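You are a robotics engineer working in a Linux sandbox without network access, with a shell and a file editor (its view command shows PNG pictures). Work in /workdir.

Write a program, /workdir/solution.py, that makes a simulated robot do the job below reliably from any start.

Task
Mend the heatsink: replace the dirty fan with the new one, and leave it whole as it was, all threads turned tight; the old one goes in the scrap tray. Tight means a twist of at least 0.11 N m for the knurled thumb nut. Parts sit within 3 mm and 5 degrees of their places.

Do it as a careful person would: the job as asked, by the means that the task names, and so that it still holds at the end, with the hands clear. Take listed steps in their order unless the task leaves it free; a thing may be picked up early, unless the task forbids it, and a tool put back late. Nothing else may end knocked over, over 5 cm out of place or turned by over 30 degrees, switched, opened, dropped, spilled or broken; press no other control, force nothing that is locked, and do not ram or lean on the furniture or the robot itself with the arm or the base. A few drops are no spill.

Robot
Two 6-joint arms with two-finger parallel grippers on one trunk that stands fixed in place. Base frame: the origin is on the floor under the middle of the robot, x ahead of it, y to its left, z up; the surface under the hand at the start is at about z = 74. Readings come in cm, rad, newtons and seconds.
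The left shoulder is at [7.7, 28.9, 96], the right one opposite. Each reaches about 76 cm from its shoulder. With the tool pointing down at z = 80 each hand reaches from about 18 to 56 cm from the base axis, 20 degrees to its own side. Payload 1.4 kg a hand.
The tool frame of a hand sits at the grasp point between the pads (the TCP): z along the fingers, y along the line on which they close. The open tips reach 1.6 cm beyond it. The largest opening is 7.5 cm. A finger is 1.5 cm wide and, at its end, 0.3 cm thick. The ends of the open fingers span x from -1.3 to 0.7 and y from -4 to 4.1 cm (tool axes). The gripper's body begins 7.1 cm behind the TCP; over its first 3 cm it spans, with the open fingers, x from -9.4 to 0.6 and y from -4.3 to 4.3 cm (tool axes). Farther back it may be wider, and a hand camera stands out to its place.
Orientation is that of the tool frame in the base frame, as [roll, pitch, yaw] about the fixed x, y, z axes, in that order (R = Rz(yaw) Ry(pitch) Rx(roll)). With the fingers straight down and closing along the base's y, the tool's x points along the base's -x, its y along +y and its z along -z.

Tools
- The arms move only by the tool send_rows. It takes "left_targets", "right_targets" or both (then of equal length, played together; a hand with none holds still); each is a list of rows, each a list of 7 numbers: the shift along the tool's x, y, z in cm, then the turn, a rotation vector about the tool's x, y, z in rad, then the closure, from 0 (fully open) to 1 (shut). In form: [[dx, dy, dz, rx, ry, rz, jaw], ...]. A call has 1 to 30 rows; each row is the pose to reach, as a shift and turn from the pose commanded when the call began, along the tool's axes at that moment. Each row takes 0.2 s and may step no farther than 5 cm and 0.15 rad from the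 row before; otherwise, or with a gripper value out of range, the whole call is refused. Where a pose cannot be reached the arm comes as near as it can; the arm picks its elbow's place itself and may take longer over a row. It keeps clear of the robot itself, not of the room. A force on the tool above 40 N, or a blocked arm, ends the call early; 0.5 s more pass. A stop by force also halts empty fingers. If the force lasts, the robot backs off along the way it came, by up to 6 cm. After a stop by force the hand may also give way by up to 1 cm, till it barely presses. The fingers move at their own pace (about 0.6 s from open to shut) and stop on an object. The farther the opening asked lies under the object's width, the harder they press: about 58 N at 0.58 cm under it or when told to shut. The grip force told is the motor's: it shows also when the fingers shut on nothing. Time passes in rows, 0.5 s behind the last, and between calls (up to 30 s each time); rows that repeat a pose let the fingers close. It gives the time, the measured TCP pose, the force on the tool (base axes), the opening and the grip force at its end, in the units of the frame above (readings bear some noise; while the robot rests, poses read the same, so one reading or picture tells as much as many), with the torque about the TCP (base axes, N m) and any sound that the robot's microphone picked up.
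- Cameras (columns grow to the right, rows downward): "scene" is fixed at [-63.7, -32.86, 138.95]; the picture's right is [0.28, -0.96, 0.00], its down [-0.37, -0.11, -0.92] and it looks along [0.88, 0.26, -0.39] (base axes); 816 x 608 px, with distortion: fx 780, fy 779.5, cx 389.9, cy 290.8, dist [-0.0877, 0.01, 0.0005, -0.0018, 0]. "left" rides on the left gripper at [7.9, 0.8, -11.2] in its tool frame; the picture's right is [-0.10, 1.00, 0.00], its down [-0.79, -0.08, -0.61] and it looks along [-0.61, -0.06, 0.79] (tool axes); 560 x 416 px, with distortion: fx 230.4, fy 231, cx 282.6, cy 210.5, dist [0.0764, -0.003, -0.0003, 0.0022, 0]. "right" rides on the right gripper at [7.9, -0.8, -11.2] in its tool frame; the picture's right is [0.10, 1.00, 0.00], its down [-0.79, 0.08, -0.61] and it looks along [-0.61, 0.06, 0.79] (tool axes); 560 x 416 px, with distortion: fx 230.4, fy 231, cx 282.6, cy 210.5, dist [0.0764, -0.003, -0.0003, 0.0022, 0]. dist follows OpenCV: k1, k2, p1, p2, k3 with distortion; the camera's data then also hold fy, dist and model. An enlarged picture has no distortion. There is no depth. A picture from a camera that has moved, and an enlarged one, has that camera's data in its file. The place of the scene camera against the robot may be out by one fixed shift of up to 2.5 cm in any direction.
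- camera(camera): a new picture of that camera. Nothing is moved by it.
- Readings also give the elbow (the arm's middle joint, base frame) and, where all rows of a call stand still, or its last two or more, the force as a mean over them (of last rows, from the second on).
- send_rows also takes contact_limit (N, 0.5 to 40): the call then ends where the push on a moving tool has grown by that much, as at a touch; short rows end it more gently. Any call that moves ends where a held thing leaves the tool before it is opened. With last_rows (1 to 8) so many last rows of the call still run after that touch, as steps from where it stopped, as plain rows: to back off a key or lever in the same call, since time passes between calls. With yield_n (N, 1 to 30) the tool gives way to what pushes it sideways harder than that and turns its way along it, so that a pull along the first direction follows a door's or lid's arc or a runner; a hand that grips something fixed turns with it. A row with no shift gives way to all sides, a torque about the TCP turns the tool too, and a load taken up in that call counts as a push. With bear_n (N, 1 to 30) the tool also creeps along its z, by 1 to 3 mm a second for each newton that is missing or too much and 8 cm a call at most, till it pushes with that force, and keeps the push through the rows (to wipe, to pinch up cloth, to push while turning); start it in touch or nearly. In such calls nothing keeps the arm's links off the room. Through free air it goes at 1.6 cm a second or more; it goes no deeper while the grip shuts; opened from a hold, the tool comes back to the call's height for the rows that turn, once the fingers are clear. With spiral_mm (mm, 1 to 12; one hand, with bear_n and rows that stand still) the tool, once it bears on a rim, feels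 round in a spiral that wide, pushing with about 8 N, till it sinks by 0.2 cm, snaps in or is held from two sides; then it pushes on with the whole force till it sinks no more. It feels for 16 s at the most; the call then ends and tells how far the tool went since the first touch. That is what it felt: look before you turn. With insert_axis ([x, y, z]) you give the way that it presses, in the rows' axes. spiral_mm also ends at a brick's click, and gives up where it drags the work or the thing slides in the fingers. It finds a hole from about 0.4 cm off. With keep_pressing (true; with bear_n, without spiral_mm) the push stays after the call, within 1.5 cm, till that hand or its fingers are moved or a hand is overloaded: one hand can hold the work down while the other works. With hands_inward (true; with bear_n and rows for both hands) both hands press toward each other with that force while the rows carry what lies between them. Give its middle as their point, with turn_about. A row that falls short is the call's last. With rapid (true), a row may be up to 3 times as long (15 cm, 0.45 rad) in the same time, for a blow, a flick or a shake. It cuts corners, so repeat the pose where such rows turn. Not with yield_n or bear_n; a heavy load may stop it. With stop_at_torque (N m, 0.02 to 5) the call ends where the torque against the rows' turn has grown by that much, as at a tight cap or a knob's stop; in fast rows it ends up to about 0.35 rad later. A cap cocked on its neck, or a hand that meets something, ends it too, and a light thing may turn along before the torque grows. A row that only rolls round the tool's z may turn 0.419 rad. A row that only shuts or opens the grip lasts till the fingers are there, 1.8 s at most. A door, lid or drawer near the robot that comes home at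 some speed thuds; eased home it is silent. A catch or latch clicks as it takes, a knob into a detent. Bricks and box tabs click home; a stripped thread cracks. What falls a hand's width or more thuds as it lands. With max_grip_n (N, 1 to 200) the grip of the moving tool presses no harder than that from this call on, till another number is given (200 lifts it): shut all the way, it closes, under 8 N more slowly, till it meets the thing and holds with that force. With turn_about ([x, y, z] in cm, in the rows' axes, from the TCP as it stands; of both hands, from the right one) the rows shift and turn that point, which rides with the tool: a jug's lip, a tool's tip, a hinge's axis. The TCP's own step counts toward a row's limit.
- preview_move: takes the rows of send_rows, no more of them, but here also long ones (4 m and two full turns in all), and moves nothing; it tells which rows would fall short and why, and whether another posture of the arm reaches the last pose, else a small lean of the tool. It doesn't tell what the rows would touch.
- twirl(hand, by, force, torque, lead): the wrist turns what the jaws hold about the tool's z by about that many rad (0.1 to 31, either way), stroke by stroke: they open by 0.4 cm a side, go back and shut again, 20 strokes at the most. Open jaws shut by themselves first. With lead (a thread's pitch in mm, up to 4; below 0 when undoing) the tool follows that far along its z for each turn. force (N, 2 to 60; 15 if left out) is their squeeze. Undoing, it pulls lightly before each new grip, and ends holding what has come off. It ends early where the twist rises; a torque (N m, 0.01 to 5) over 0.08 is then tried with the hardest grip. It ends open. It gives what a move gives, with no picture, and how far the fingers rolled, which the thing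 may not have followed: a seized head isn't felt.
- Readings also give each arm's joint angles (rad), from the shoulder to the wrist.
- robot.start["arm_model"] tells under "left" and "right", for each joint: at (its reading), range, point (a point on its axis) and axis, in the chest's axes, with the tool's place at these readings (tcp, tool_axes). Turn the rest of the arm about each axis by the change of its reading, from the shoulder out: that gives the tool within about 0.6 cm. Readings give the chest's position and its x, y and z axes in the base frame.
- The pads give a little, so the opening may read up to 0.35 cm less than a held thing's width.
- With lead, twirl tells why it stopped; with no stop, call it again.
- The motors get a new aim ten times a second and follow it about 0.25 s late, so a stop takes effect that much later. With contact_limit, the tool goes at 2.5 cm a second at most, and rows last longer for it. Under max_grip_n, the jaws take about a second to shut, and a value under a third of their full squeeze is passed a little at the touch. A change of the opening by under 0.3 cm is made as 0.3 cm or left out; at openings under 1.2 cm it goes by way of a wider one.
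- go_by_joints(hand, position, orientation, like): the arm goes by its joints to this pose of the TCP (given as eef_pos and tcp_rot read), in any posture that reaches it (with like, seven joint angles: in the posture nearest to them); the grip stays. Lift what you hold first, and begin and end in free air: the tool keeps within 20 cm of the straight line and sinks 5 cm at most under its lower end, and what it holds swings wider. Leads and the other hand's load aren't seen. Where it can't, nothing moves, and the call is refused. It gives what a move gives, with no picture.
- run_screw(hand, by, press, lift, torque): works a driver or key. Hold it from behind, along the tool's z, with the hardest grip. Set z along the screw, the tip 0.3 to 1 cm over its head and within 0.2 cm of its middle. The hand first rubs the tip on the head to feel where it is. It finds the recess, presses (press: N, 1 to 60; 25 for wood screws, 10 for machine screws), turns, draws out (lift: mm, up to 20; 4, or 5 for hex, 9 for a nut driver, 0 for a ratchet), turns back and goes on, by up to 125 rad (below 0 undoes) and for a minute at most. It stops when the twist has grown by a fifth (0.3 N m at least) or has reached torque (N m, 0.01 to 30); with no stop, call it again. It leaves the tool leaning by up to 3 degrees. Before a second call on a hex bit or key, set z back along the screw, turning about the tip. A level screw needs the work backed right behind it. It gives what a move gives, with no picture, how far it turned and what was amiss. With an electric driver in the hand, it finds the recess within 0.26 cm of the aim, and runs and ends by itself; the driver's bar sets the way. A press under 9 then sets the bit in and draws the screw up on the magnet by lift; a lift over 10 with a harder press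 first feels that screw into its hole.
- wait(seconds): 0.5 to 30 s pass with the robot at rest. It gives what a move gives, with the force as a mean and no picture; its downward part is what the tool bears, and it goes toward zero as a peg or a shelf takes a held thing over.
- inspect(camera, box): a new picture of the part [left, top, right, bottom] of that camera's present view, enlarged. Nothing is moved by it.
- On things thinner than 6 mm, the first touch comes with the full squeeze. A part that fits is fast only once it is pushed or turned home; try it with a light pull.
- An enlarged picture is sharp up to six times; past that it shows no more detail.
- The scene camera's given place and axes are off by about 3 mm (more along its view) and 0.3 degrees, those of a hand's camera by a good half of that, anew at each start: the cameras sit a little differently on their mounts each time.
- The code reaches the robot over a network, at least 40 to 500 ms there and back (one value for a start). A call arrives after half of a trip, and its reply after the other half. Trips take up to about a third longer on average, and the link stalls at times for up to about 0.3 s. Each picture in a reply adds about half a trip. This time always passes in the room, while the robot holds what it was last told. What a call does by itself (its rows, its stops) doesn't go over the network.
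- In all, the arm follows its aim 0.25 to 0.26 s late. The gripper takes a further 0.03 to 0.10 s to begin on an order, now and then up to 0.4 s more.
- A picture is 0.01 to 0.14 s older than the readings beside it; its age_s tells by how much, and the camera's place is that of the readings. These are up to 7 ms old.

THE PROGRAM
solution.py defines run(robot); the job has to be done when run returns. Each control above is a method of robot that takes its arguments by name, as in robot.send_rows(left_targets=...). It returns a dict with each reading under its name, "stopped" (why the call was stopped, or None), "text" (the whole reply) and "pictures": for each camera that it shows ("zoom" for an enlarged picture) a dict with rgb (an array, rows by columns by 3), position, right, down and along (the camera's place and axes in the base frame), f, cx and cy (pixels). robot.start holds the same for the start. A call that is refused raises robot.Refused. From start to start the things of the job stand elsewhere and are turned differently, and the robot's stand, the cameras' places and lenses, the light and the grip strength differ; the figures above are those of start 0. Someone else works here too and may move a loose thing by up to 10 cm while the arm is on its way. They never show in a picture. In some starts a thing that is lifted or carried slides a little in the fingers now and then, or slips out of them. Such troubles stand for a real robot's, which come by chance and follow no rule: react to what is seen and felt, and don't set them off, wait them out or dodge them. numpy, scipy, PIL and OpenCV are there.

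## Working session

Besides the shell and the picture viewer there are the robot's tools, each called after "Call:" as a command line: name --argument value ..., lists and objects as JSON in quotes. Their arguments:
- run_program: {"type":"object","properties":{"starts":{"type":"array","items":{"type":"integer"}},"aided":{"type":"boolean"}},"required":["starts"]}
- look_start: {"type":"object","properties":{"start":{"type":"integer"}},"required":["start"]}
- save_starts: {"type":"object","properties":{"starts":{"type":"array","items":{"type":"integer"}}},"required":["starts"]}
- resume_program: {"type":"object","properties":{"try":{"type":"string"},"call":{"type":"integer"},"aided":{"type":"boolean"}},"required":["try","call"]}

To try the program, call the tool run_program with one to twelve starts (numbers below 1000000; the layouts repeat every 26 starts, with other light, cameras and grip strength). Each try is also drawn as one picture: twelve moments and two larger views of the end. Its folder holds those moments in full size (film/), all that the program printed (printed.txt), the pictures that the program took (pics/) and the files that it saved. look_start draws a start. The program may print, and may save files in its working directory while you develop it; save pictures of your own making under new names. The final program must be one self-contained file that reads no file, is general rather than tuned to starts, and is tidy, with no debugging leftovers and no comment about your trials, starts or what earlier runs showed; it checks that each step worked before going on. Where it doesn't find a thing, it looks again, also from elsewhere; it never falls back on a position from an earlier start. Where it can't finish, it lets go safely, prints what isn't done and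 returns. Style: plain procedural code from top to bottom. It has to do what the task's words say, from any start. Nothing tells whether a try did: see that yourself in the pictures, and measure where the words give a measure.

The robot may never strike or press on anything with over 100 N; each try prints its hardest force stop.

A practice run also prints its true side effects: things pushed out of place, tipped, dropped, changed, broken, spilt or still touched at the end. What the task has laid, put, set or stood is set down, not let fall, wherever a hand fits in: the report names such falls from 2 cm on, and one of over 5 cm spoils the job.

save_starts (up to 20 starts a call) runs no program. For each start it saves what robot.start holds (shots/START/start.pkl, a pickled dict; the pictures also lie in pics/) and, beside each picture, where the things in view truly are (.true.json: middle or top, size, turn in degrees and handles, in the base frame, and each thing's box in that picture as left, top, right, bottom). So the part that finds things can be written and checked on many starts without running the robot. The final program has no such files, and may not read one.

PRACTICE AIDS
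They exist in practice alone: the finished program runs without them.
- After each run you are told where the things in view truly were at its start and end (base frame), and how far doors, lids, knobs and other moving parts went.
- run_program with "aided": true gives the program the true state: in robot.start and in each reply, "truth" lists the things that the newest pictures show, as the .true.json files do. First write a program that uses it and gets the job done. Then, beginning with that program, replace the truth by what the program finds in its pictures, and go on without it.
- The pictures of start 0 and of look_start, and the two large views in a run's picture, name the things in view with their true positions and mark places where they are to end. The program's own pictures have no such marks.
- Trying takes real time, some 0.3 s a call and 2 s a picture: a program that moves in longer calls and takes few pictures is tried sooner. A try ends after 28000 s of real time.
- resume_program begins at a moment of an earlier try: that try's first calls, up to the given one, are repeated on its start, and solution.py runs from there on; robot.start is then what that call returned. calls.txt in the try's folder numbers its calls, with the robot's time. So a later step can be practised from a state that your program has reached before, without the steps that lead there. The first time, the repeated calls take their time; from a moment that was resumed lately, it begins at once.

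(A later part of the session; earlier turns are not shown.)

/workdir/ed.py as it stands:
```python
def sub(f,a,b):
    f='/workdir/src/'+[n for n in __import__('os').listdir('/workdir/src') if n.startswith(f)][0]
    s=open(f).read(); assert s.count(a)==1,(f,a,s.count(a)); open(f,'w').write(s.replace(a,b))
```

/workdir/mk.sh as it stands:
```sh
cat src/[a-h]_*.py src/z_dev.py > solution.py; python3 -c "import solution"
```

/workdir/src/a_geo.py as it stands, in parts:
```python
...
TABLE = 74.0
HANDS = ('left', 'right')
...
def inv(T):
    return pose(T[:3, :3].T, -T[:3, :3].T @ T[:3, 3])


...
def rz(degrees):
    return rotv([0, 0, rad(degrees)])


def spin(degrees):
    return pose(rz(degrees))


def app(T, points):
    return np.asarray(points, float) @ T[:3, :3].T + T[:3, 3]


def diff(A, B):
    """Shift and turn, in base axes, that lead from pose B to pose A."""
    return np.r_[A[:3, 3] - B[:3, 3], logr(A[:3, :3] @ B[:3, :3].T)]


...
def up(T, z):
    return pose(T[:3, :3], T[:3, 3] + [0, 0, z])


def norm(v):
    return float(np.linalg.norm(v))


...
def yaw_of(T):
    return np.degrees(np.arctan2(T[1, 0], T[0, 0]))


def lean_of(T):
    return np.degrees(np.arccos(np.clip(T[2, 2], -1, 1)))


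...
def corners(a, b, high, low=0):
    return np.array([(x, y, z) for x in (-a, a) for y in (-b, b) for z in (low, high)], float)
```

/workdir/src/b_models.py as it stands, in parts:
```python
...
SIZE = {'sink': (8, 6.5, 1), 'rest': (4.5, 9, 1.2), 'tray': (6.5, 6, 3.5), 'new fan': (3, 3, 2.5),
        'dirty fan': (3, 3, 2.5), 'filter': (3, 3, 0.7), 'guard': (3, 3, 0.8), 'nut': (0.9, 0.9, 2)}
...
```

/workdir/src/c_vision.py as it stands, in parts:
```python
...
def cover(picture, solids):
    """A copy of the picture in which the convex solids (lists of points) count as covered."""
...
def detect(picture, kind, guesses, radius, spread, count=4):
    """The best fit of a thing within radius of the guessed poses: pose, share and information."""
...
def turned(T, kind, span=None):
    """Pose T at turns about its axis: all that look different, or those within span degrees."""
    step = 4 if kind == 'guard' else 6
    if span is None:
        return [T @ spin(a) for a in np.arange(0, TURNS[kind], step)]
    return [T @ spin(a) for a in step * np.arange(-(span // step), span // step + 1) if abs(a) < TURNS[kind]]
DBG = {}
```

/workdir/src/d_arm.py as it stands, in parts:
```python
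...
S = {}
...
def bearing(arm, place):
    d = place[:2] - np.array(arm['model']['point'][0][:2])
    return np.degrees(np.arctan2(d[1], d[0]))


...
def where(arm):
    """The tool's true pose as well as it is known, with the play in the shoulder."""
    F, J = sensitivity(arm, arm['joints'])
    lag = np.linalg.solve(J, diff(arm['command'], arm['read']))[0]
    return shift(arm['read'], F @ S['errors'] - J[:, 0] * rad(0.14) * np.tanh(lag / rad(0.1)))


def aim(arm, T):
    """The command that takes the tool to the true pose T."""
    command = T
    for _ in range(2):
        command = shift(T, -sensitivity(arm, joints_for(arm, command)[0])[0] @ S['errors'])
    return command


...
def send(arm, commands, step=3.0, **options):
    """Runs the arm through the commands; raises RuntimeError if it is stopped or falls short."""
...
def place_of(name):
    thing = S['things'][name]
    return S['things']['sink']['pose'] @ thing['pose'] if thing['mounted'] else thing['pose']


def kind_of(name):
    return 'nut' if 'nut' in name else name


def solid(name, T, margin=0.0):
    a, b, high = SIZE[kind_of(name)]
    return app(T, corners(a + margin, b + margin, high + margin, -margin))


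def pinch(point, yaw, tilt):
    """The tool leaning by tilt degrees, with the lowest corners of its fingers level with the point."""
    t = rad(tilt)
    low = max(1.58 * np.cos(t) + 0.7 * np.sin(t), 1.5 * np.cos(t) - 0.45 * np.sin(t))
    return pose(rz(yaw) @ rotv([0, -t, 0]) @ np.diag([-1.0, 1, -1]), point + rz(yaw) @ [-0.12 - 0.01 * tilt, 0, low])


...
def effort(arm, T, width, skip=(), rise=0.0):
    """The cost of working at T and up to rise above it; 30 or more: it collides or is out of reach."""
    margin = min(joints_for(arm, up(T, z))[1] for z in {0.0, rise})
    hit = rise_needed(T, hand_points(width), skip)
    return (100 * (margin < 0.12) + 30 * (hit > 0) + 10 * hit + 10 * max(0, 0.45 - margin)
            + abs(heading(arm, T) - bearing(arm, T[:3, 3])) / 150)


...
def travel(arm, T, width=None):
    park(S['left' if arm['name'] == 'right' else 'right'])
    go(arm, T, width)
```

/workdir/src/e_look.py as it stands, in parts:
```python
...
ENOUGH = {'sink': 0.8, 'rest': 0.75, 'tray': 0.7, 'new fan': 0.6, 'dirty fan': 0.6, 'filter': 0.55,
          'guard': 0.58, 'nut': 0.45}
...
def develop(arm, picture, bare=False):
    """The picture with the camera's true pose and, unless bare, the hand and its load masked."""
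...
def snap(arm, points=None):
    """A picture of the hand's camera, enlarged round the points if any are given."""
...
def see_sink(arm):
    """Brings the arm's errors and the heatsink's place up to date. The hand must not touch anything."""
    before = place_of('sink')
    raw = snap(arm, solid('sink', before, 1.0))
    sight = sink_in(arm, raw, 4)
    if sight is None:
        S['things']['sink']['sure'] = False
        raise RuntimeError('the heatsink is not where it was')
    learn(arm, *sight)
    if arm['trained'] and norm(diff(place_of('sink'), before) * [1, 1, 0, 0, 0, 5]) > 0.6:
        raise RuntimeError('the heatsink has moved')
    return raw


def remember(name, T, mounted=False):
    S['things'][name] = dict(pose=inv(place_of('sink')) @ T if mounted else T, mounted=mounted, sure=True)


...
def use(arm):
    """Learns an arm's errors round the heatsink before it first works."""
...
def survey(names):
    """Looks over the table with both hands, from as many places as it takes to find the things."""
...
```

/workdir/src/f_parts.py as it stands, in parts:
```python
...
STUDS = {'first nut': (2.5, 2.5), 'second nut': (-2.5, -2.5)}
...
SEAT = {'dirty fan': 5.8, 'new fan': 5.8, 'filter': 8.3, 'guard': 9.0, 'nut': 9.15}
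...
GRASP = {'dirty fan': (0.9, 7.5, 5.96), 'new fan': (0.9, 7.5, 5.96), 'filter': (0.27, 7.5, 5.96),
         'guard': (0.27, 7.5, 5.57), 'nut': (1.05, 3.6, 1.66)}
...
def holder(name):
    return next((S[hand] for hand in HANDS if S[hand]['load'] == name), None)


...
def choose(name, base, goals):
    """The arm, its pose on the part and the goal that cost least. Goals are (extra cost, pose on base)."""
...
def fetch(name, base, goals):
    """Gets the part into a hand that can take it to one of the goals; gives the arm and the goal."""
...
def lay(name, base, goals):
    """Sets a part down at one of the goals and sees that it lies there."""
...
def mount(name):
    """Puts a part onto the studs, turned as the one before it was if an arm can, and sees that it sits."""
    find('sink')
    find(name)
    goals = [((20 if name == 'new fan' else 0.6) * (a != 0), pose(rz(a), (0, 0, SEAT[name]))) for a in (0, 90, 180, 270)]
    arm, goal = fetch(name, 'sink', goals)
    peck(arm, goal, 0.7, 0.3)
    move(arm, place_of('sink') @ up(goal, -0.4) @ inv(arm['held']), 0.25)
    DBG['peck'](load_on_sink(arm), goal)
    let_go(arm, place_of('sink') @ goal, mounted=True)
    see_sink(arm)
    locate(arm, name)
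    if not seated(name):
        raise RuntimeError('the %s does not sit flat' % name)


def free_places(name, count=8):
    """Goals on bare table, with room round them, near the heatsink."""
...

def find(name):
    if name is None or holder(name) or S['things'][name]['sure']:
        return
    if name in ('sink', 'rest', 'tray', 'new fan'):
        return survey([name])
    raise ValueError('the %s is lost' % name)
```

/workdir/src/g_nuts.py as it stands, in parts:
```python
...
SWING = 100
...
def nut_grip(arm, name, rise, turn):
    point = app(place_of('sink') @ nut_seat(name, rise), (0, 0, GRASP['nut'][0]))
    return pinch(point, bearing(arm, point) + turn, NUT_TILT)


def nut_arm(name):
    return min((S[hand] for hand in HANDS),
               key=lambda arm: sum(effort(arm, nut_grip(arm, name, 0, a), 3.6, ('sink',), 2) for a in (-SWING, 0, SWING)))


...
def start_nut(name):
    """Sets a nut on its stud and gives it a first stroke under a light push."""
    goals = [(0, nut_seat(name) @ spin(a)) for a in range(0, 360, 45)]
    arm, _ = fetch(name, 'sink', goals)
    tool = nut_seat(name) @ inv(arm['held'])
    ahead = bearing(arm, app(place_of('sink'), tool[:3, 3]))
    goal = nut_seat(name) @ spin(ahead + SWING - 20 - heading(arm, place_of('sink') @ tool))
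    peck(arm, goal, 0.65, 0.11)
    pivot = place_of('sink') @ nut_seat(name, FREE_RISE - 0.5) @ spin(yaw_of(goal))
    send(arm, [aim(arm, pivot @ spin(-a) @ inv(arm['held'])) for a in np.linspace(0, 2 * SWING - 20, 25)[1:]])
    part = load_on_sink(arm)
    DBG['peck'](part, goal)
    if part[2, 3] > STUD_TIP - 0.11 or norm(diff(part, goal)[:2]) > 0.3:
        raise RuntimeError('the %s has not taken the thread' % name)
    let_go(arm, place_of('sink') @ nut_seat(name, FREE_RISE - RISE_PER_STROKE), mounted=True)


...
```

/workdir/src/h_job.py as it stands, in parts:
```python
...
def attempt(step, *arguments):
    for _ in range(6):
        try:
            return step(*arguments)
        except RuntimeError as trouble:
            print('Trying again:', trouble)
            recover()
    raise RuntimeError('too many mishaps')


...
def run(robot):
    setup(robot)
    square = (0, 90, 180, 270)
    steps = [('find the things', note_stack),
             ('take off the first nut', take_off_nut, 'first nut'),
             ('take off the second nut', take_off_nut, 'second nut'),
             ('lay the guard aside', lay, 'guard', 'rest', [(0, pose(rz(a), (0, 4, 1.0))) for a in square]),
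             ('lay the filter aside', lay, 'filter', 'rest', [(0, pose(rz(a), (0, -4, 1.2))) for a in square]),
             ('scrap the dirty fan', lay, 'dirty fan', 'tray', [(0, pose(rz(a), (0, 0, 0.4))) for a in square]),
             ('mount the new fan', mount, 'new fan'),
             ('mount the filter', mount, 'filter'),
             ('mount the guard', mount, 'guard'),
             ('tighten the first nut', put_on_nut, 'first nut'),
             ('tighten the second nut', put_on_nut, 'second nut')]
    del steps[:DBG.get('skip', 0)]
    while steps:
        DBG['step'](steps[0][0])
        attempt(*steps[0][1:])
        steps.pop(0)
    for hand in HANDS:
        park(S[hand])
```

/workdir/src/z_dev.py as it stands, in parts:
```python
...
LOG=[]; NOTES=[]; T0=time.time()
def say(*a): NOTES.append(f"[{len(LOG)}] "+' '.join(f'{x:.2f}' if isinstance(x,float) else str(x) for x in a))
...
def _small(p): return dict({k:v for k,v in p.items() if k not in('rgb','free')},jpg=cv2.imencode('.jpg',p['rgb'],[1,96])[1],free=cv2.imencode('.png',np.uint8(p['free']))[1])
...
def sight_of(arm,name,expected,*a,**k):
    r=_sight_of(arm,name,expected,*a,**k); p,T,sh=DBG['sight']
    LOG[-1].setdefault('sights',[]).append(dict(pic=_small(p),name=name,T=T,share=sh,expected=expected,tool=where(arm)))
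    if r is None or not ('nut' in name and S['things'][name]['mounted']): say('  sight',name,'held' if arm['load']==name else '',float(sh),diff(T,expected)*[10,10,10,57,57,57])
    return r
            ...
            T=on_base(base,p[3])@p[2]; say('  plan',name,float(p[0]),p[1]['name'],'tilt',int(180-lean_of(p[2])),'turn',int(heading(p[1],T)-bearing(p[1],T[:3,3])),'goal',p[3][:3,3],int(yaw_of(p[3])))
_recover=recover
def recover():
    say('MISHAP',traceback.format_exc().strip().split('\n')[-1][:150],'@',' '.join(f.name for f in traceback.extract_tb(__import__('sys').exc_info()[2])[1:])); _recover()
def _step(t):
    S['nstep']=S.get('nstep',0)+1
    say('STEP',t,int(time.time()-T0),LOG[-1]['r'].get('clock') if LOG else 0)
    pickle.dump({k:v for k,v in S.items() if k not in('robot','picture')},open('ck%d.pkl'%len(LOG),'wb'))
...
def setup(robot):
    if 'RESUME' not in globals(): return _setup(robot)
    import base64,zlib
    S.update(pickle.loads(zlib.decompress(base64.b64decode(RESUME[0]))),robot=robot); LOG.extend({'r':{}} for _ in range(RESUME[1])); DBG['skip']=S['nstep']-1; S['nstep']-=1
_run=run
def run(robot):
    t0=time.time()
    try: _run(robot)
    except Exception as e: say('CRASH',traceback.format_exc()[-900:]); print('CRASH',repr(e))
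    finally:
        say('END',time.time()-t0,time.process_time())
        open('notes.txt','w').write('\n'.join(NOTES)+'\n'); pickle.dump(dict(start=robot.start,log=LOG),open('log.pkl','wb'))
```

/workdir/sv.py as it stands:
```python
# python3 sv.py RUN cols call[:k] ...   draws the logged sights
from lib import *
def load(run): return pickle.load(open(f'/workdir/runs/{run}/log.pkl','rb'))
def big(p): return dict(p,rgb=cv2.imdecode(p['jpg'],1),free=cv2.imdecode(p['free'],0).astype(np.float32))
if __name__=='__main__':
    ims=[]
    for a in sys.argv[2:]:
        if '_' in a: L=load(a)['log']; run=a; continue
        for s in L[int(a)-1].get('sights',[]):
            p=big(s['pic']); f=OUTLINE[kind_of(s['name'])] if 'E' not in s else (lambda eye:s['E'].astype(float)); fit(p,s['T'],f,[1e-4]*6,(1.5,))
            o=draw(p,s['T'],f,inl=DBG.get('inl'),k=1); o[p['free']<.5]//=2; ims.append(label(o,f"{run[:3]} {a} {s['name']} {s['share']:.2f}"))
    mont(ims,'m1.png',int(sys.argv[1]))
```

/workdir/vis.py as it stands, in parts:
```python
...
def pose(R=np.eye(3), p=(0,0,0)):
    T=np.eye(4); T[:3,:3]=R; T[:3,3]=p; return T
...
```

View /workdir/m1.png

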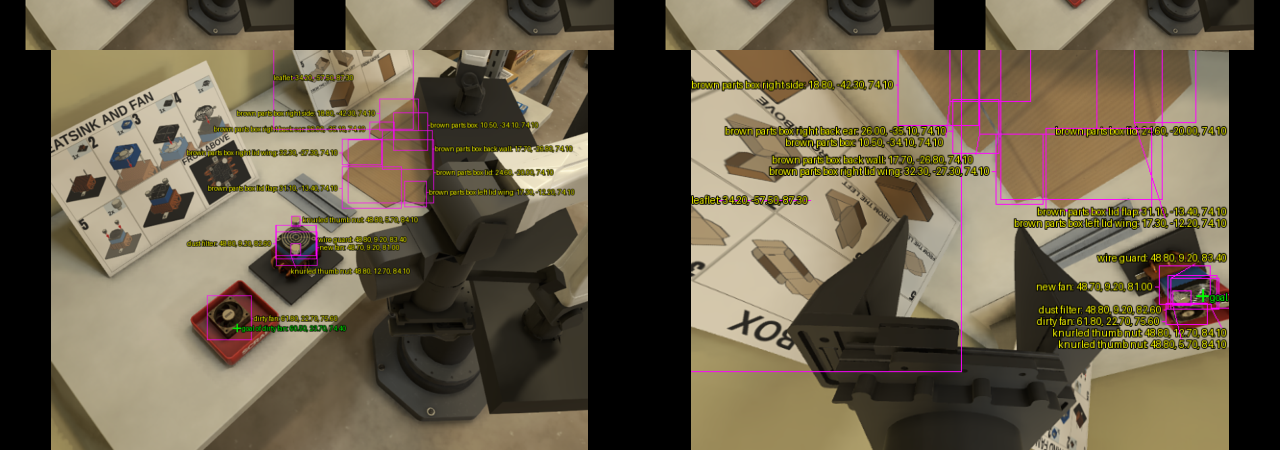

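```bash
cd /workdir; python3 - <<'E'
from ed import sub
s=open('src/f_parts.py').read(); a=s.index('def find(name)')
s=s[:a]+'''def ground(place):
    """How high above the table a part lies at this place."""
    for base, height in (('sink', 1.0), ('rest', 1.1), ('tray', 0.4)):
        if (abs(app(inv(place_of(base)), place))[:2] < SIZE[base][:2]).all():
            return height
    return 0.0


def look_at(spot, distance):
    """Points a free hand at a spot; gives its arm, or None if no hand gets there."""
    views = [(S[hand], tilt, pinch(spot, bearing(S[hand], spot) + turn, tilt) @ pose(p=(0, 0, -distance)))
             for hand in HANDS if not S[hand]['load'] for turn in (0, -50, 50) for tilt in (0, 10, 20, 30)]
    cost, arm, view = min(((effort(arm, T, 7.5) + tilt / 10 + (not arm['trained']), arm, T) for arm, tilt, T in views),
                          key=lambda item: item[0])
    if cost < 30:
        use(arm)
        travel(arm, view, 7.5)
        return arm


def hunt(name):
    """Looks for a part on the stack, if it was last there, and then in widening rings on the table."""
    kind, last = kind_of(name), place_of(name)
    local = inv(place_of('sink')) @ last
    if norm(local[:2, 3]) < 5 and local[2, 3] > 5:
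        seat = place_of('sink') @ pose(rz(yaw_of(local)), (*STUDS.get(name, (0, 0)), SEAT[kind]))
        arm = look_at(seat[:3, 3], 5)
        if arm:
            see_sink(arm)
            seen = sight_of(arm, name, up(seat, 0.2), (0.3, 0.3, 0.1, 0.005, 0.005, 0.001) if kind == 'nut'
                            else (1, 1, 1, 0.2, 0.2, 0.2), 0.5 if kind == 'nut' else 2.5)
            if seen is not None:
                return remember(name, seen, mounted=True)
    for radius, count in ((0, 1), (11, 6), (22, 12)):
        for k in range(count):
            spot = np.r_[last[:2, 3], TABLE + 0.5] + rz(360 * k / count) @ [radius, 0, 0]
            arm = look_at(spot, 16)
            if arm is None:
                continue
            known = [solid(other, place_of(other), 0.2) for other, thing in S['things'].items()
                     if kind_of(other) in GRASP and thing['sure'] and not holder(other)]
            picture = cover(develop(arm, snap(arm, spot + corners(9, 9, 0))), known + [app(place_of('sink'), corners(3.7, 3.7, 6, 2))])
            seen, share, _ = detect(picture, kind, turned(pose(p=spot), kind), 12,
                                    (1, 1, 0.3, 0.005, 0.005, 0.001) if kind == 'nut' else (1, 1, 0.6, 0.1, 0.1, 0.2), 8)
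            DBG['hunt'](name, picture, seen, share)
            if share > ENOUGH[kind]:
                if kind == 'nut':
                    ray = seen[:3, 3] - picture['camera'][:3, 3]
                    seen[:3, 3] += ray * (TABLE + ground(seen[:3, 3]) - seen[2, 3]) / ray[2]
                return remember(name, seen)
    raise RuntimeError('the %s is nowhere to be seen' % name)


def find(name):
    """Finds a thing again if it has left its place."""
    if name is None or holder(name) or S['things'][name]['sure']:
        return
    if kind_of(name) in GRASP:
        hunt(name)
    else:
        survey([name])
'''
open('src/f_parts.py','w').write(s)
sub('f','''    goals = [((20 if name == 'new fan' else 0.6) * (a != 0), pose(rz(a), (0, 0, SEAT[name]))) for a in (0, 90, 180, 270)]
    arm, goal = fetch(name, 'sink', goals)
''','''    goals = [(20 * (a != 0), pose(rz(a), (0, 0, SEAT[name]))) for a in (0, 90, 180, 270)]
    arm, goal = fetch(name, 'sink', goals)
    if abs(yaw_of(goal)) > 1 and not S.get('turned ' + name):
        lay(name, None, [(cost, T) for cost, T in free_places(name) if abs(yaw_of(inv(place_of('sink')) @ T)) < 95])
        S['turned ' + name] = True
        arm, goal = fetch(name, 'sink', goals)
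''')
sub('f','''    """Puts a part onto the studs, turned as the one before it was if an arm can, and sees that it sits."""''','''    """Puts a part onto the studs the way round that it belongs, by way of the table if the wrist
    cannot turn it so far at once, and sees that it sits."""''')
sub('g','''    if sight is None:
        raise RuntimeError('the heatsink does not show')
    return app(inv(sight[0]) @ where(arm), (0, 0, 0))[2]
''','''    return app(inv(sight[0]) @ where(arm), (0, 0, 0))[2] if sight else np.nan
''')
sub('g','''    send(arm, [aim(arm, pivot @ spin(-a) @ inv(arm['held'])) for a in np.linspace(0, 2 * SWING - 20, 25)[1:]])
''','''    stroke = [aim(arm, pivot @ spin(-a) @ inv(arm['held'])) for a in np.linspace(0, 2 * SWING - 20, 25)]
    send(arm, stroke[1:])
''')
sub('g','''norm(diff(part, goal)[:2]) > 0.3:
''','''norm(diff(part, goal)[:2]) > 0.5:
        send(arm, stroke[::-1])
''')
s=open('src/h_job.py').read(); a=s.index("    del steps[:DBG")
s=s[:a]+'''    del steps[:DBG.get('skip', 0)]
    try:
        while steps:
            DBG['step'](steps[0][0])
            attempt(*steps[0][1:])
            steps.pop(0)
    except (RuntimeError, robot.Refused) as trouble:
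        print('Giving up: %s. Not done: %s.' % (trouble, ', '.join(step[0] for step in steps)))
    for hand in HANDS:
        withdraw(S[hand])
'''
s=s.replace('''def run(robot):''','''def withdraw(arm):
    """Sets down whatever the hand still holds and takes the hand out of the way."""
    try:
        if arm['load']:
            attempt(lay, arm['load'], None, free_places(arm['load']))
        attempt(park, arm)
    except (RuntimeError, S['robot'].Refused) as trouble:
        print('The %s hand could not withdraw: %s.' % (arm['name'], trouble))


def run(robot):''')
s=s.replace('''    for _ in range(6):
        try:
            return step(*arguments)
        except RuntimeError as trouble:
            print('Trying again:', trouble)
            recover()
    raise RuntimeError('too many mishaps')
''','''    for tries in range(7):
        try:
            if tries:
                recover()
            return step(*arguments)
        except RuntimeError as trouble:
            if tries == 6 or 'nowhere' in str(trouble) and tries > 1:
                raise
            DBG['mishap']()
            print('Trying again:', trouble)
''')
open('src/h_job.py','w').write(s)
s=open('src/z_dev.py').read(); a=s.index('_recover=recover'); b=s.index('def _step')
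s=s[:a]+'''DBG['mishap']=lambda: say('MISHAP',traceback.format_exc().strip().split('\\n')[-1][14:150],'@',' '.join(f.name for f in traceback.extract_tb(__import__('sys').exc_info()[2])[1:]))
def _hunt(name,p,T,sh):
    say('  hunt',name,float(sh),T[:3,3],int(lean_of(T))); LOG[-1].setdefault('sights',[]).append(dict(pic=_small(p),name=name,T=T,share=sh))
DBG['hunt']=_hunt
'''+s[b:]
open('src/z_dev.py','w').write(s)
E
sh mk.sh; python3 sv.py 3 026_start1 292 297 315; cat > t1.py <<'E'
# offline: plan costs for every layout from the true places
from lib import *
import json
class R: pass
for st in range(26):
    r=R(); r.start=pickle.load(open(f'shots/{st}/start.pkl','rb')); S.clear(); setup(r)
    tr={}
    for f in glob.glob(f'shots/{st}/pics/*.true.json'):
        for t in json.load(open(f)): tr[t['name']]=t
    if st==0: print(tr['new fan'])
    def P(n): t=tr[n]; return pose(rz(t['turn_deg'] if 'turn_deg' in t else [v for k,v in t.items() if 'turn' in k or 'yaw' in k][0]),(*t['centre'][:2],TABLE))
    if 'new fan' not in tr or 'copper heatsink' not in tr: print(st,'missing'); continue
    H=P('copper heatsink'); remember('sink',H); remember('rest',H@pose(p=(16,9.5,0))); remember('tray',H@pose(p=(-18.5,-2,0))); remember('new fan',P('new fan'))
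    out=[]; sq=(0,90,180,270)
    for n,b,g in (('guard','rest',(0,4,1)),('filter','rest',(0,-4,1.2)),('dirty fan','tray',(0,0,.4))):
        S['things'][n]=dict(pose=pose(p=(0,0,SEAT[n])),mounted=True,sure=True)
        try: c,a,gr,go_=choose(n,b,[(0,pose(rz(a),g)) for a in sq]); out.append('%s %.1f %s t%d'%(n[:3],c,a['name'][0],180-lean_of(gr))); remember(n,place_of(b)@go_)
        except RuntimeError: out.append(n+' NONE')
    for n in ('new fan','filter','guard'):
        try: c,a,gr,go_=choose(n,'sink',[(20*(a!=0),pose(rz(a),(0,0,SEAT[n]))) for a in sq]); out.append('%s %.1f %s t%d'%(n[:3],c,a['name'][0],180-lean_of(gr))); S['things'][n]['mounted']=True
        except RuntimeError: out.append(n+' NONE')
    print(st,H[:2,3],' | '.join(out),[ '%.1f'%max(effort(nut_arm(n),nut_grip(nut_arm(n),n,0,a),3.6,('sink',),2) for a in (-100,0,100)) for n in STUDS])
E
cp t1.py plans.py; python3 plans.py
```

```text
Traceback (most recent call last):
  File "/workdir/plans.py", line 9, in <module>
    for t in json.load(open(f)): tr[t['name']]=t
                                    ~^^^^^^^^
TypeError: string indices must be integers, not 'str'
```

View /workdir/m1.png

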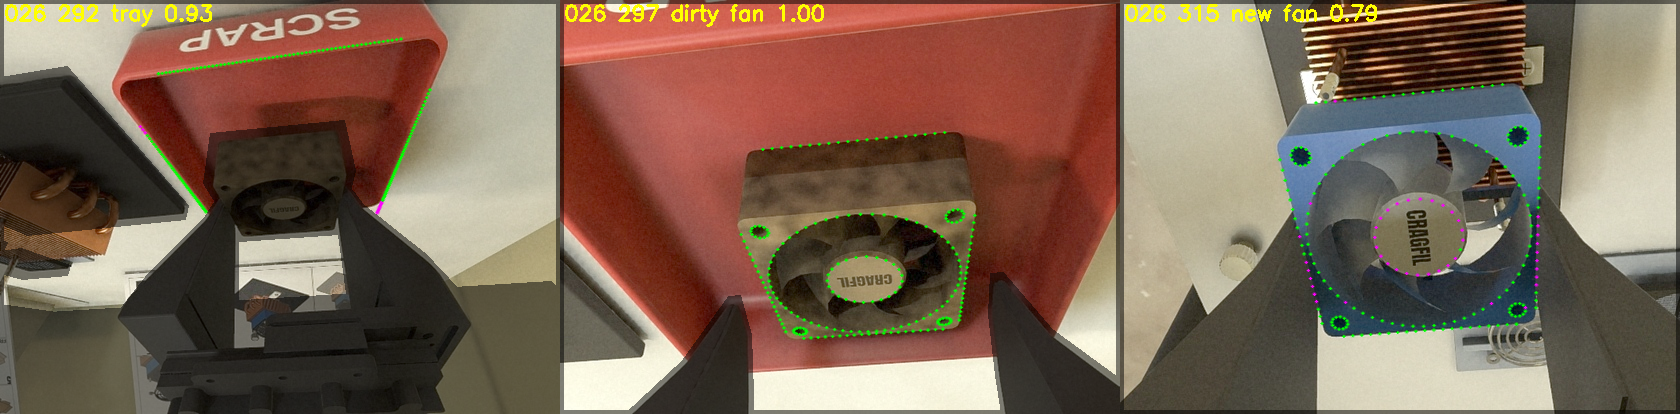

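```bash
cd /workdir; ls; wc -l src/*; cat mk.sh; cat plans.py
```

```text
G.pkl
ba1.pkl
calls.py
det1.py
ed.py
fits.pkl
geo0.py
geo1.py
geo2.py
geo3.py
geo4.py
geo5.py
lib.py
m1.png
m2.png
mk.sh
mont.py
notes.py
old
pics
plans.py
rs.py
runs
shots
solution.py
src
start0
sv.py
t1.py
t2.py
t3.py
t4.py
t5.py
t6.py
t7.py
t8.py
t9.py
v2.pkl
v3.pkl
views.pkl
vis.py
   83 src/a_geo.py
  113 src/b_models.py
  164 src/c_vision.py
  279 src/d_arm.py
  214 src/e_look.py
  255 src/f_parts.py
  173 src/g_nuts.py
   71 src/h_job.py
   60 src/z_dev.py
 1412 total
cat src/[a-h]_*.py src/z_dev.py > solution.py; python3 -c "import solution"
# offline: plan costs for every layout from the true places
from lib import *
import json
class R: pass
for st in range(26):
    r=R(); r.start=pickle.load(open(f'shots/{st}/start.pkl','rb')); S.clear(); setup(r)
    tr={}
    for f in glob.glob(f'shots/{st}/pics/*.true.json'):
        for t in json.load(open(f)): tr[t['name']]=t
    if st==0: print(tr['new fan'])
    def P(n): t=tr[n]; return pose(rz(t['turn_deg'] if 'turn_deg' in t else [v for k,v in t.items() if 'turn' in k or 'yaw' in k][0]),(*t['centre'][:2],TABLE))
    if 'new fan' not in tr or 'copper heatsink' not in tr: print(st,'missing'); continue
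    H=P('copper heatsink'); remember('sink',H); remember('rest',H@pose(p=(16,9.5,0))); remember('tray',H@pose(p=(-18.5,-2,0))); remember('new fan',P('new fan'))
    out=[]; sq=(0,90,180,270)
    for n,b,g in (('guard','rest',(0,4,1)),('filter','rest',(0,-4,1.2)),('dirty fan','tray',(0,0,.4))):
        S['things'][n]=dict(pose=pose(p=(0,0,SEAT[n])),mounted=True,sure=True)
        try: c,a,gr,go_=choose(n,b,[(0,pose(rz(a),g)) for a in sq]); out.append('%s %.1f %s t%d'%(n[:3],c,a['name'][0],180-lean_of(gr))); remember(n,place_of(b)@go_)
        except RuntimeError: out.append(n+' NONE')
    for n in ('new fan','filter','guard'):
        try: c,a,gr,go_=choose(n,'sink',[(20*(a!=0),pose(rz(a),(0,0,SEAT[n]))) for a in sq]); out.append('%s %.1f %s t%d'%(n[:3],c,a['name'][0],180-lean_of(gr))); S['things'][n]['mounted']=True
        except RuntimeError: out.append(n+' NONE')
    print(st,H[:2,3],' | '.join(out),[ '%.1f'%max(effort(nut_arm(n),nut_grip(nut_arm(n),n,0,a),3.6,('sink',),2) for a in (-100,0,100)) for n in STUDS])
```

```bash
cd /workdir; cat src/a_geo.py src/b_models.py src/c_vision.py
```

```text
"""Replaces the dirty fan of a heatsink. Lengths are in cm; poses are 4 x 4 matrices."""
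import cv2
import numpy as np
from scipy.spatial.transform import Rotation

rad = np.radians
TABLE = 74.0
HANDS = ('left', 'right')


# ---------------------------------------------------------------- poses

def pose(R=np.eye(3), p=(0, 0, 0)):
    T = np.eye(4)
    T[:3, :3], T[:3, 3] = R, p
    return T


def inv(T):
    return pose(T[:3, :3].T, -T[:3, :3].T @ T[:3, 3])


def rotv(v):
    return cv2.Rodrigues(np.array(v, float))[0]


def logr(R):
    return Rotation.from_matrix(R).as_rotvec()


def rz(degrees):
    return rotv([0, 0, rad(degrees)])


def spin(degrees):
    return pose(rz(degrees))


def app(T, points):
    return np.asarray(points, float) @ T[:3, :3].T + T[:3, 3]


def diff(A, B):
    """Shift and turn, in base axes, that lead from pose B to pose A."""
    return np.r_[A[:3, 3] - B[:3, 3], logr(A[:3, :3] @ B[:3, :3].T)]


def shift(T, step):
    return pose(rotv(step[3:]) @ T[:3, :3], T[:3, 3] + step[:3])


def up(T, z):
    return pose(T[:3, :3], T[:3, 3] + [0, 0, z])


def norm(v):
    return float(np.linalg.norm(v))


def unit(v):
    return v / (np.linalg.norm(v, axis=-1, keepdims=True) + 1e-12)


def wrap(degrees, period=360):
    return (degrees + period / 2) % period - period / 2


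def yaw_of(T):
    return np.degrees(np.arctan2(T[1, 0], T[0, 0]))


def lean_of(T):
    return np.degrees(np.arccos(np.clip(T[2, 2], -1, 1)))


def rigid(axes, place):
    u, _, v = np.linalg.svd(np.array(axes).T)
    return pose(u @ v, place)


def corners(a, b, high, low=0):
    return np.array([(x, y, z) for x in (-a, a) for y in (-b, b) for z in (low, high)], float)


# ---------------------------------------------------------------- outlines of the things
# An outline has one row per edge point: place, direction of the edge, outward direction, and
# polarity (1: brighter outside, -1: darker outside, 0: either) and, for a wire, its radius.
# It depends on the eye's place.


def line(a, b, outward, polarity, n, wire=0):
    a, b = np.array(a, float), np.array(b, float)
    places = a + (b - a) * (np.arange(n)[:, None] + 0.5) / n
    return np.c_[places, np.tile(np.r_[unit(b - a), outward, polarity, wire], (n, 1))]


def circle(centre, radius, polarity, n, wire=0):
    a = (np.arange(n) + 0.5) * 2 * np.pi / n
    c, s = np.cos(a), np.sin(a)
    outward = np.c_[c, s, 0 * a]
    return np.c_[centre + radius * outward, -s, c, 0 * a, outward, np.tile((polarity, wire), (n, 1))]


def rod(eye, core, radius):
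    """Both flanks of a round rod that runs along the given core."""
    side = unit(np.cross(core[:, 3:6], eye - core[:, :3]))
    return np.vstack([np.c_[core[:, :3] + s * radius * side, core[:, 3:6], s * side, core[:, 9:]]
                      for s in (-1, 1)])


def block(eye, a, b, low, high, polarity, n):
    """The level edges that bound a box against its background."""
    edges = []
    for x, y in ((1, 0), (-1, 0), (0, 1), (0, -1)):
        outward, along = np.array([x, y, 0]), np.array([y, x, 0]) * (np.array([a, b, 0]) - 0.4)
        middle = outward * [a, b, 0]
        middle = middle + [0, 0, low if (eye - middle) @ outward > 0 else high]
        edges.append(line(middle - along, middle + along, outward, polarity, n))
    return np.vstack(edges)


def holes(height, radius, polarity, n, wire=0):
    return [circle((x, y, height), radius, polarity, n, wire) for x in (-2.5, 2.5) for y in (-2.5, 2.5)]


def facing(eye, edges):
    return ((eye - edges[:, :3]) * edges[:, 6:9]).sum(1) > 0


def sink_outline(eye):
    """The edges of the base plate that the fins, the pipes and the stack leave in view."""
    edges = block(eye, 7.993, 6.491, 0.394, 1.0, 1, 50)
    for a, b, high in ((4.2, 4.0, 6.0), (6.0, 2.8, 4.5), (3.5, 3.5, 11.3)):
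        near, far = ((np.array(c) - edges[:, :3]) / (eye - edges[:, :3] + 1e-9) for c in ((-a, -b, 1), (a, b, high)))
        edges = edges[np.maximum(near, far).min(1) < np.maximum(np.minimum(near, far).max(1), 0)]
    return edges


def rest_outline(eye):
    return block(eye, 4.5, 9, 0.1, 0.3, 1, 80)


def tray_outline(eye):
    return block(eye, 6.5, 6, 0.3, 3.5, 1, 60)


def fan_outline(eye):
    return np.vstack([block(eye, 3, 3, 0, 2.51, 0, 20), circle((0, 0, 2.51), 2.84, 0, 60),
                      circle((0, 0, 2.437), 1.125, -1, 24), *holes(2.51, 0.225, 1, 12)])


def filter_outline(eye):
    bars = [line(rz(a) @ (0.3, 0.1 * s, 0.62), rz(a) @ (2.5, 0.1 * s, 0.62), rz(a) @ (0, s, 0), 1, 6)
            for a in (0, 90, 180, 270) for s in (-1, 1)]
    return np.vstack([block(eye, 3, 3, 0, 0.71, 1, 24), circle((0, 0, 0.62), 2.683, -1, 48),
                      *bars, *holes(0.71, 0.225, 1, 8)])


def guard_outline(eye):
    rings = [circle((0, 0, 0.735), radius, 0, n, 0.077)
             for radius, n in ((0.597, 16), (1.147, 24), (1.697, 32), (2.247, 32), (2.738, 32))]
    spokes = [line((0.5 * x, 0.5 * y, 0.59), (1.7 * x, 1.7 * y, 0.59), (x, -y, 0), 0, 12, 0.077)
              for x in (-1, 1) for y in (-1, 1)]
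    eyelets = np.vstack(holes(0.168, 0.46, 0, 16))
    eyelets[facing(eye, eyelets), 2] = 0.02
    return np.vstack([*rings, *spokes, eyelets, *holes(0.168, 0.227, 0, 10)])


def nut_outline(eye):
    top, under, rim = circle((0, 0, 1.945), 0.905, 0, 64), circle((0, 0, 1.0), 0.903, 0, 64), circle((0, 0, 2.04), 0.83, 0, 48)
    flanks = rod(eye, line((0, 0, 1.1), (0, 0, 1.85), (0, 0, 0), 0, 8), 0.92)
    return np.vstack([top[~facing(eye, top)], under[facing(eye, under)], rim[facing(eye, rim)], flanks])


FINGER = np.array([[-4.005, 0.118, -2.648], [-1.639, -0.029, 0.071], [-0.369, -0.059, 1.304],
                   [0.616, -0.031, 1.401], [0.776, 0.115, 1.49], [0.771, 0.644, -1.435], [0.788, 1.99, -4.686]])


def finger_outline(opening):
    edges = []
    for s in (-1, 1):
        P = (FINGER + [0, opening / 2, 0]) * [1, s, 1]
        for a, side, n in ((0, -1, 16), (1, -1, 10), (2, -1, 8), (4, 1, 16), (5, 1, 20)):
            trim = (P[a + 1] - P[a]) * 0.06
            edges.append(line(P[a] + trim, P[a + 1] - trim, (0, side * s, 0), 1, n))
    return np.vstack(edges)


OUTLINE = {'sink': sink_outline, 'rest': rest_outline, 'tray': tray_outline, 'new fan': fan_outline,
           'dirty fan': fan_outline, 'filter': filter_outline, 'guard': guard_outline, 'nut': nut_outline}
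SIZE = {'sink': (8, 6.5, 1), 'rest': (4.5, 9, 1.2), 'tray': (6.5, 6, 3.5), 'new fan': (3, 3, 2.5),
        'dirty fan': (3, 3, 2.5), 'filter': (3, 3, 0.7), 'guard': (3, 3, 0.8), 'nut': (0.9, 0.9, 2)}
TURNS = {'sink': 180, 'rest': 180, 'tray': 180, 'new fan': 90, 'dirty fan': 90, 'filter': 90, 'guard': 90, 'nut': 1}
# Where a thing shows its colour (half sides and height), and the bounds of its blue-to-red ratio.
TINT = {'sink': (7.3, 5.8, 1, 0.55, 1.7), 'rest': (3.5, 6, 0.3, 0.8, 1.7), 'tray': (3, 3, 1.5, 0, 0.45),
        'new fan': (2.2, 2.2, 2.5, 1.5, 99), 'dirty fan': (2.2, 2.2, 2.5, 0, 1.1)}


# ---------------------------------------------------------------- finding outlines in pictures
# A picture carries 'camera', the camera's pose in the base frame, and 'free', a mask of the pixels
# that the robot's own hand does not cover.

def project(picture, points):
    X = app(inv(picture['camera']), points)
    z = np.maximum(X[..., 2], 0.5)
    x, y = X[..., 0] / z, X[..., 1] / z
    if 'dist' in picture:
        k1, k2, p1, p2, _ = picture['dist']
        r = np.minimum(x * x + y * y, 4)
        k = 1 + k1 * r + k2 * r * r
        x, y = x * k + 2 * p1 * x * y + p2 * (r + 2 * x * x), y * k + p1 * (r + 2 * y * y) + 2 * p2 * x * y
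    return np.stack([picture['cx'] + picture['f'] * x, picture['cy'] + picture.get('fy', picture['f']) * y], -1) - 0.5


def sample(image, uv):
    uv = uv.astype(np.float32)
    return cv2.remap(image, uv[..., 0], uv[..., 1], cv2.INTER_LINEAR, borderMode=cv2.BORDER_CONSTANT)


def cover(picture, solids):
    """A copy of the picture in which the convex solids (lists of points) count as covered."""
    free = picture.get('free', np.ones(picture['rgb'].shape[:2], np.float32)).copy()
    free[:4], free[-4:], free[:, :4], free[:, -4:] = 0, 0, 0, 0
    for points in solids:
        uv = np.clip(project(picture, points), -1e4, 1e4).astype(np.int32)
        cv2.fillConvexPoly(free, cv2.convexHull(uv), 0)
    return dict(picture, free=free)


def shrunk(picture, k):
    """An undistorted picture at k times its size."""
    M, size = np.float32([[k, 0, (k - 1) / 2], [0, k, (k - 1) / 2]]), tuple(int(k * n) for n in picture['free'].shape[::-1])
    return dict(picture, rgb=cv2.warpAffine(cv2.GaussianBlur(picture['rgb'], (0, 0), 0.35 / k), M, size),
                free=cv2.warpAffine(picture['free'], M, size), **{key: k * picture[key] for key in ('f', 'cx', 'cy')})


def visible(picture, T, outline):
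    """The outline's points that show: base-frame places, pixels, pixel normals and kinds."""
    E = outline(app(inv(T), picture['camera'][:3, 3]))
    places = app(T, E[:, :3])
    uv = project(picture, places)
    along, outward = (project(picture, app(T, E[:, :3] + 0.01 * E[:, k:k + 3])) - uv for k in (3, 6))
    normals = unit(along)[:, ::-1] * [-1, 1]
    normals *= np.where((normals * outward).sum(1) < 0, -1, 1)[:, None]
    keep = sample(picture['free'], uv[None])[0] > 0.99
    return places[keep], uv[keep], normals[keep], E[keep, 9:], keep


def nearest_edges(image, uv, normals, polarity, width, reach):
    """For each point, how many pixels along its normal the best edge lies, and whether there is one.
    A wire is a pair of opposite edges, width pixels to either side."""
    steps = np.arange(-reach - 1, reach + 1.01, 0.5)
    along = (normals[:, ::-1] * [-1, 1])[:, None]
    changes = []
    for side in (-1, 1):
        rays = uv[:, None] + normals[:, None] * (steps + side * width[:, None])[..., None]
        profile = sum(sample(image, rays + k * along) for k in (-2, -1, 0, 1, 2)) / 5
        changes.append(profile[:, 2:] - profile[:, :-2])
    pair = (changes[0] * changes[1]).mean(2) * np.where(width > 0, -1, 1)[:, None]
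    slope = np.where(polarity[:, None] == 0, np.sqrt(np.maximum(pair, -0.3 * pair)), changes[0].mean(2) * polarity[:, None])
    peaks = (slope[:, 1:-1] >= slope[:, :-2]) & (slope[:, 1:-1] > slope[:, 2:])
    merit = np.where(peaks, slope[:, 1:-1], 0) * np.exp(-0.5 * (steps[2:-2] / (reach + 0.5)) ** 2)
    row, best = np.arange(len(uv)), merit.argmax(1) + 1
    a, b, c = slope[row, best - 1], slope[row, best], slope[row, best + 1]
    offset = steps[best + 1] + np.clip(0.25 * (a - c) / np.minimum(a - 2 * b + c, -1e-6), -0.5, 0.5)
    return offset, (merit.max(1) > 0) & (b > 1.2 + 0.015 * profile[row, best + 1].mean(1))


def fit(picture, T, outline, spread, reaches=(8, 6, 4, 3, 2, 2, 1.5)):
    """Draws pose T onto the picture's edges; spread is how far it may be off (cm and rad, base axes).
    Gives the pose, the share of outline points that lie on an edge, and the fit's information matrix."""
    image = cv2.GaussianBlur(picture['rgb'].astype(np.float32), (0, 0), 0.8)
    first, stiffness = T, np.diag(0.5 / np.array(spread) ** 2)
    for reach in reaches:
        places, uv, normals, kinds, keep = visible(picture, T, outline)
        if len(uv) < 30:
            return first, 0.0, np.zeros((6, 6))
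        widths = kinds[:, 1] * picture['f'] / app(inv(picture['camera']), places)[:, 2]
        offset, found = nearest_edges(image, uv, normals, kinds[:, 0], widths, reach)
        pull = np.stack([((project(picture, places + 1e-4 * e) - uv) * normals).sum(1) * 1e4 for e in np.eye(3)], 1)
        J = np.c_[pull, np.cross(places - T[:3, 3], pull)]
        step = np.zeros(6)
        for width in (0.5, 0.35, 0.25, 0.2):
            weight = found / (1 + ((offset - J @ step) / max(width * reach, 0.6)) ** 2) ** 2
            information = (J.T * weight) @ J
            step = np.linalg.solve(information + stiffness, (J.T * weight) @ offset + stiffness @ diff(first, T))
        T = shift(T, step)
    DBG.update(keep=keep, q=uv + normals * offset[:, None], n=normals, J=J, inl=found & (abs(offset - J @ step) < 0.8), uv=uv)
    return T, float((found & (abs(offset - J @ step) < 0.8)).mean()), information


def from_above(picture, centre, radius, cell):
    """The picture redrawn on the level square round centre (rows along x), and which cells it shows."""
    steps = np.arange(-round(radius / cell), round(radius / cell) + 1) * cell
    ground = centre + np.stack(np.meshgrid(steps, steps, [0], indexing='ij'), -1)[:, :, 0]
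    uv = project(picture, ground)
    blur = 0.4 * cell * picture['f'] / norm(picture['camera'][:3, 3] - centre)
    image = cv2.GaussianBlur(picture['rgb'].astype(np.float32), (0, 0), max(blur, 0.5))
    ahead = app(inv(picture['camera']), ground)[..., 2] > 2
    return sample(image, uv), (sample(picture['free'], uv) > 0.99) & ahead


def search(picture, guesses, outline, size, radius, count=4):
    """Slides each guessed pose up to radius over the level; gives the poses that meet most edges."""
    cell = max(size[:2]) / 22
    half = int((np.hypot(*size[:2]) + size[2] * 1.5) / cell)
    centre, eye = app(guesses[0], (0, 0, size[2])), picture['camera'][:3, 3]
    image, shown = from_above(picture, centre, radius + half * cell, cell)
    image = np.log(image + 25)
    gx, gy = (cv2.Sobel(image, cv2.CV_32F, 1 - k, k) / 8 for k in (1, 0))
    field = np.dstack([(gx * gx - gy * gy).mean(2), 2 * (gx * gy).mean(2)])
    field /= np.linalg.norm(field, axis=2, keepdims=True) + 0.02 ** 2
    field = cv2.GaussianBlur(field * cv2.erode(np.float32(shown), np.ones((3, 3)))[..., None], (0, 0), 1.0)
    found = []
    for T in guesses:
        E = outline(app(inv(T), eye))
        a, b = (app(T, E[:, :3] + 0.01 * k * E[:, 3:6]) - eye for k in (0, 1))
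        a, b = ((eye + p * ((centre[2] - eye[2]) / p[:, 2:]) - centre)[:, :2] / cell for p in (a, b))
        angle = 2 * np.arctan2(*(b - a).T[::-1])
        template = np.zeros((2 * half + 1, 2 * half + 1, 2), np.float32)
        np.add.at(template, tuple(np.clip(np.round(a).astype(int) + half, 0, 2 * half).T),
                  -np.c_[np.cos(angle), np.sin(angle)] / len(E))
        score = cv2.matchTemplate(field, template, cv2.TM_CCORR)
        i, j = np.nonzero(score >= cv2.dilate(score, np.ones((9, 9))))
        for k in np.argsort(-score[i, j])[:count]:
            step = (np.array([i[k], j[k]]) - (len(score) - 1) / 2) * cell
            found.append((score[i[k], j[k]], shift(T, np.r_[step, 0, 0, 0, 0])))
    found.sort(key=lambda item: -item[0])
    DBG['scores'] = [s for s, _ in found[:count]]
    return [T for _, T in found[:count]]


def has_tint(picture, T, kind):
    if kind not in TINT:
        return True
    a, b, z, low, high = TINT[kind]
    uv = project(picture, app(T, corners(a, b, z, z)))[None]
    colours = sample(cv2.blur(picture['rgb'], (3, 3)), uv)[0][sample(picture['free'], uv)[0] > 0.99] + 3.0
    return len(colours) == 0 or low < np.median(colours[:, 2] / colours[:, 0]) < high


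def detect(picture, kind, guesses, radius, spread, count=4):
    """The best fit of a thing within radius of the guessed poses: pose, share and information."""
    outline, best = OUTLINE[kind], (guesses[0], 0.0, None)
    scale = picture['f'] * max(SIZE[kind][:2]) / norm(picture['camera'][:3, 3] - guesses[0][:3, 3])
    reaches = [max(r * np.clip(scale / 140, 0.5, 1.6), 2) for r in (10, 8, 6, 4, 3, 2, 1)] + [1.5]
    for T in search(picture, guesses, outline, SIZE[kind], radius, count):
        result = fit(picture, T, outline, spread, reaches)
        if result[1] > best[1] and visible(picture, result[0], outline)[4].mean() > 0.45 and has_tint(picture, result[0], kind):
            best = result
    return best


def turned(T, kind, span=None):
    """Pose T at turns about its axis: all that look different, or those within span degrees."""
    step = 4 if kind == 'guard' else 6
    if span is None:
        return [T @ spin(a) for a in np.arange(0, TURNS[kind], step)]
    return [T @ spin(a) for a in step * np.arange(-(span // step), span // step + 1) if abs(a) < TURNS[kind]]
DBG = {}
```

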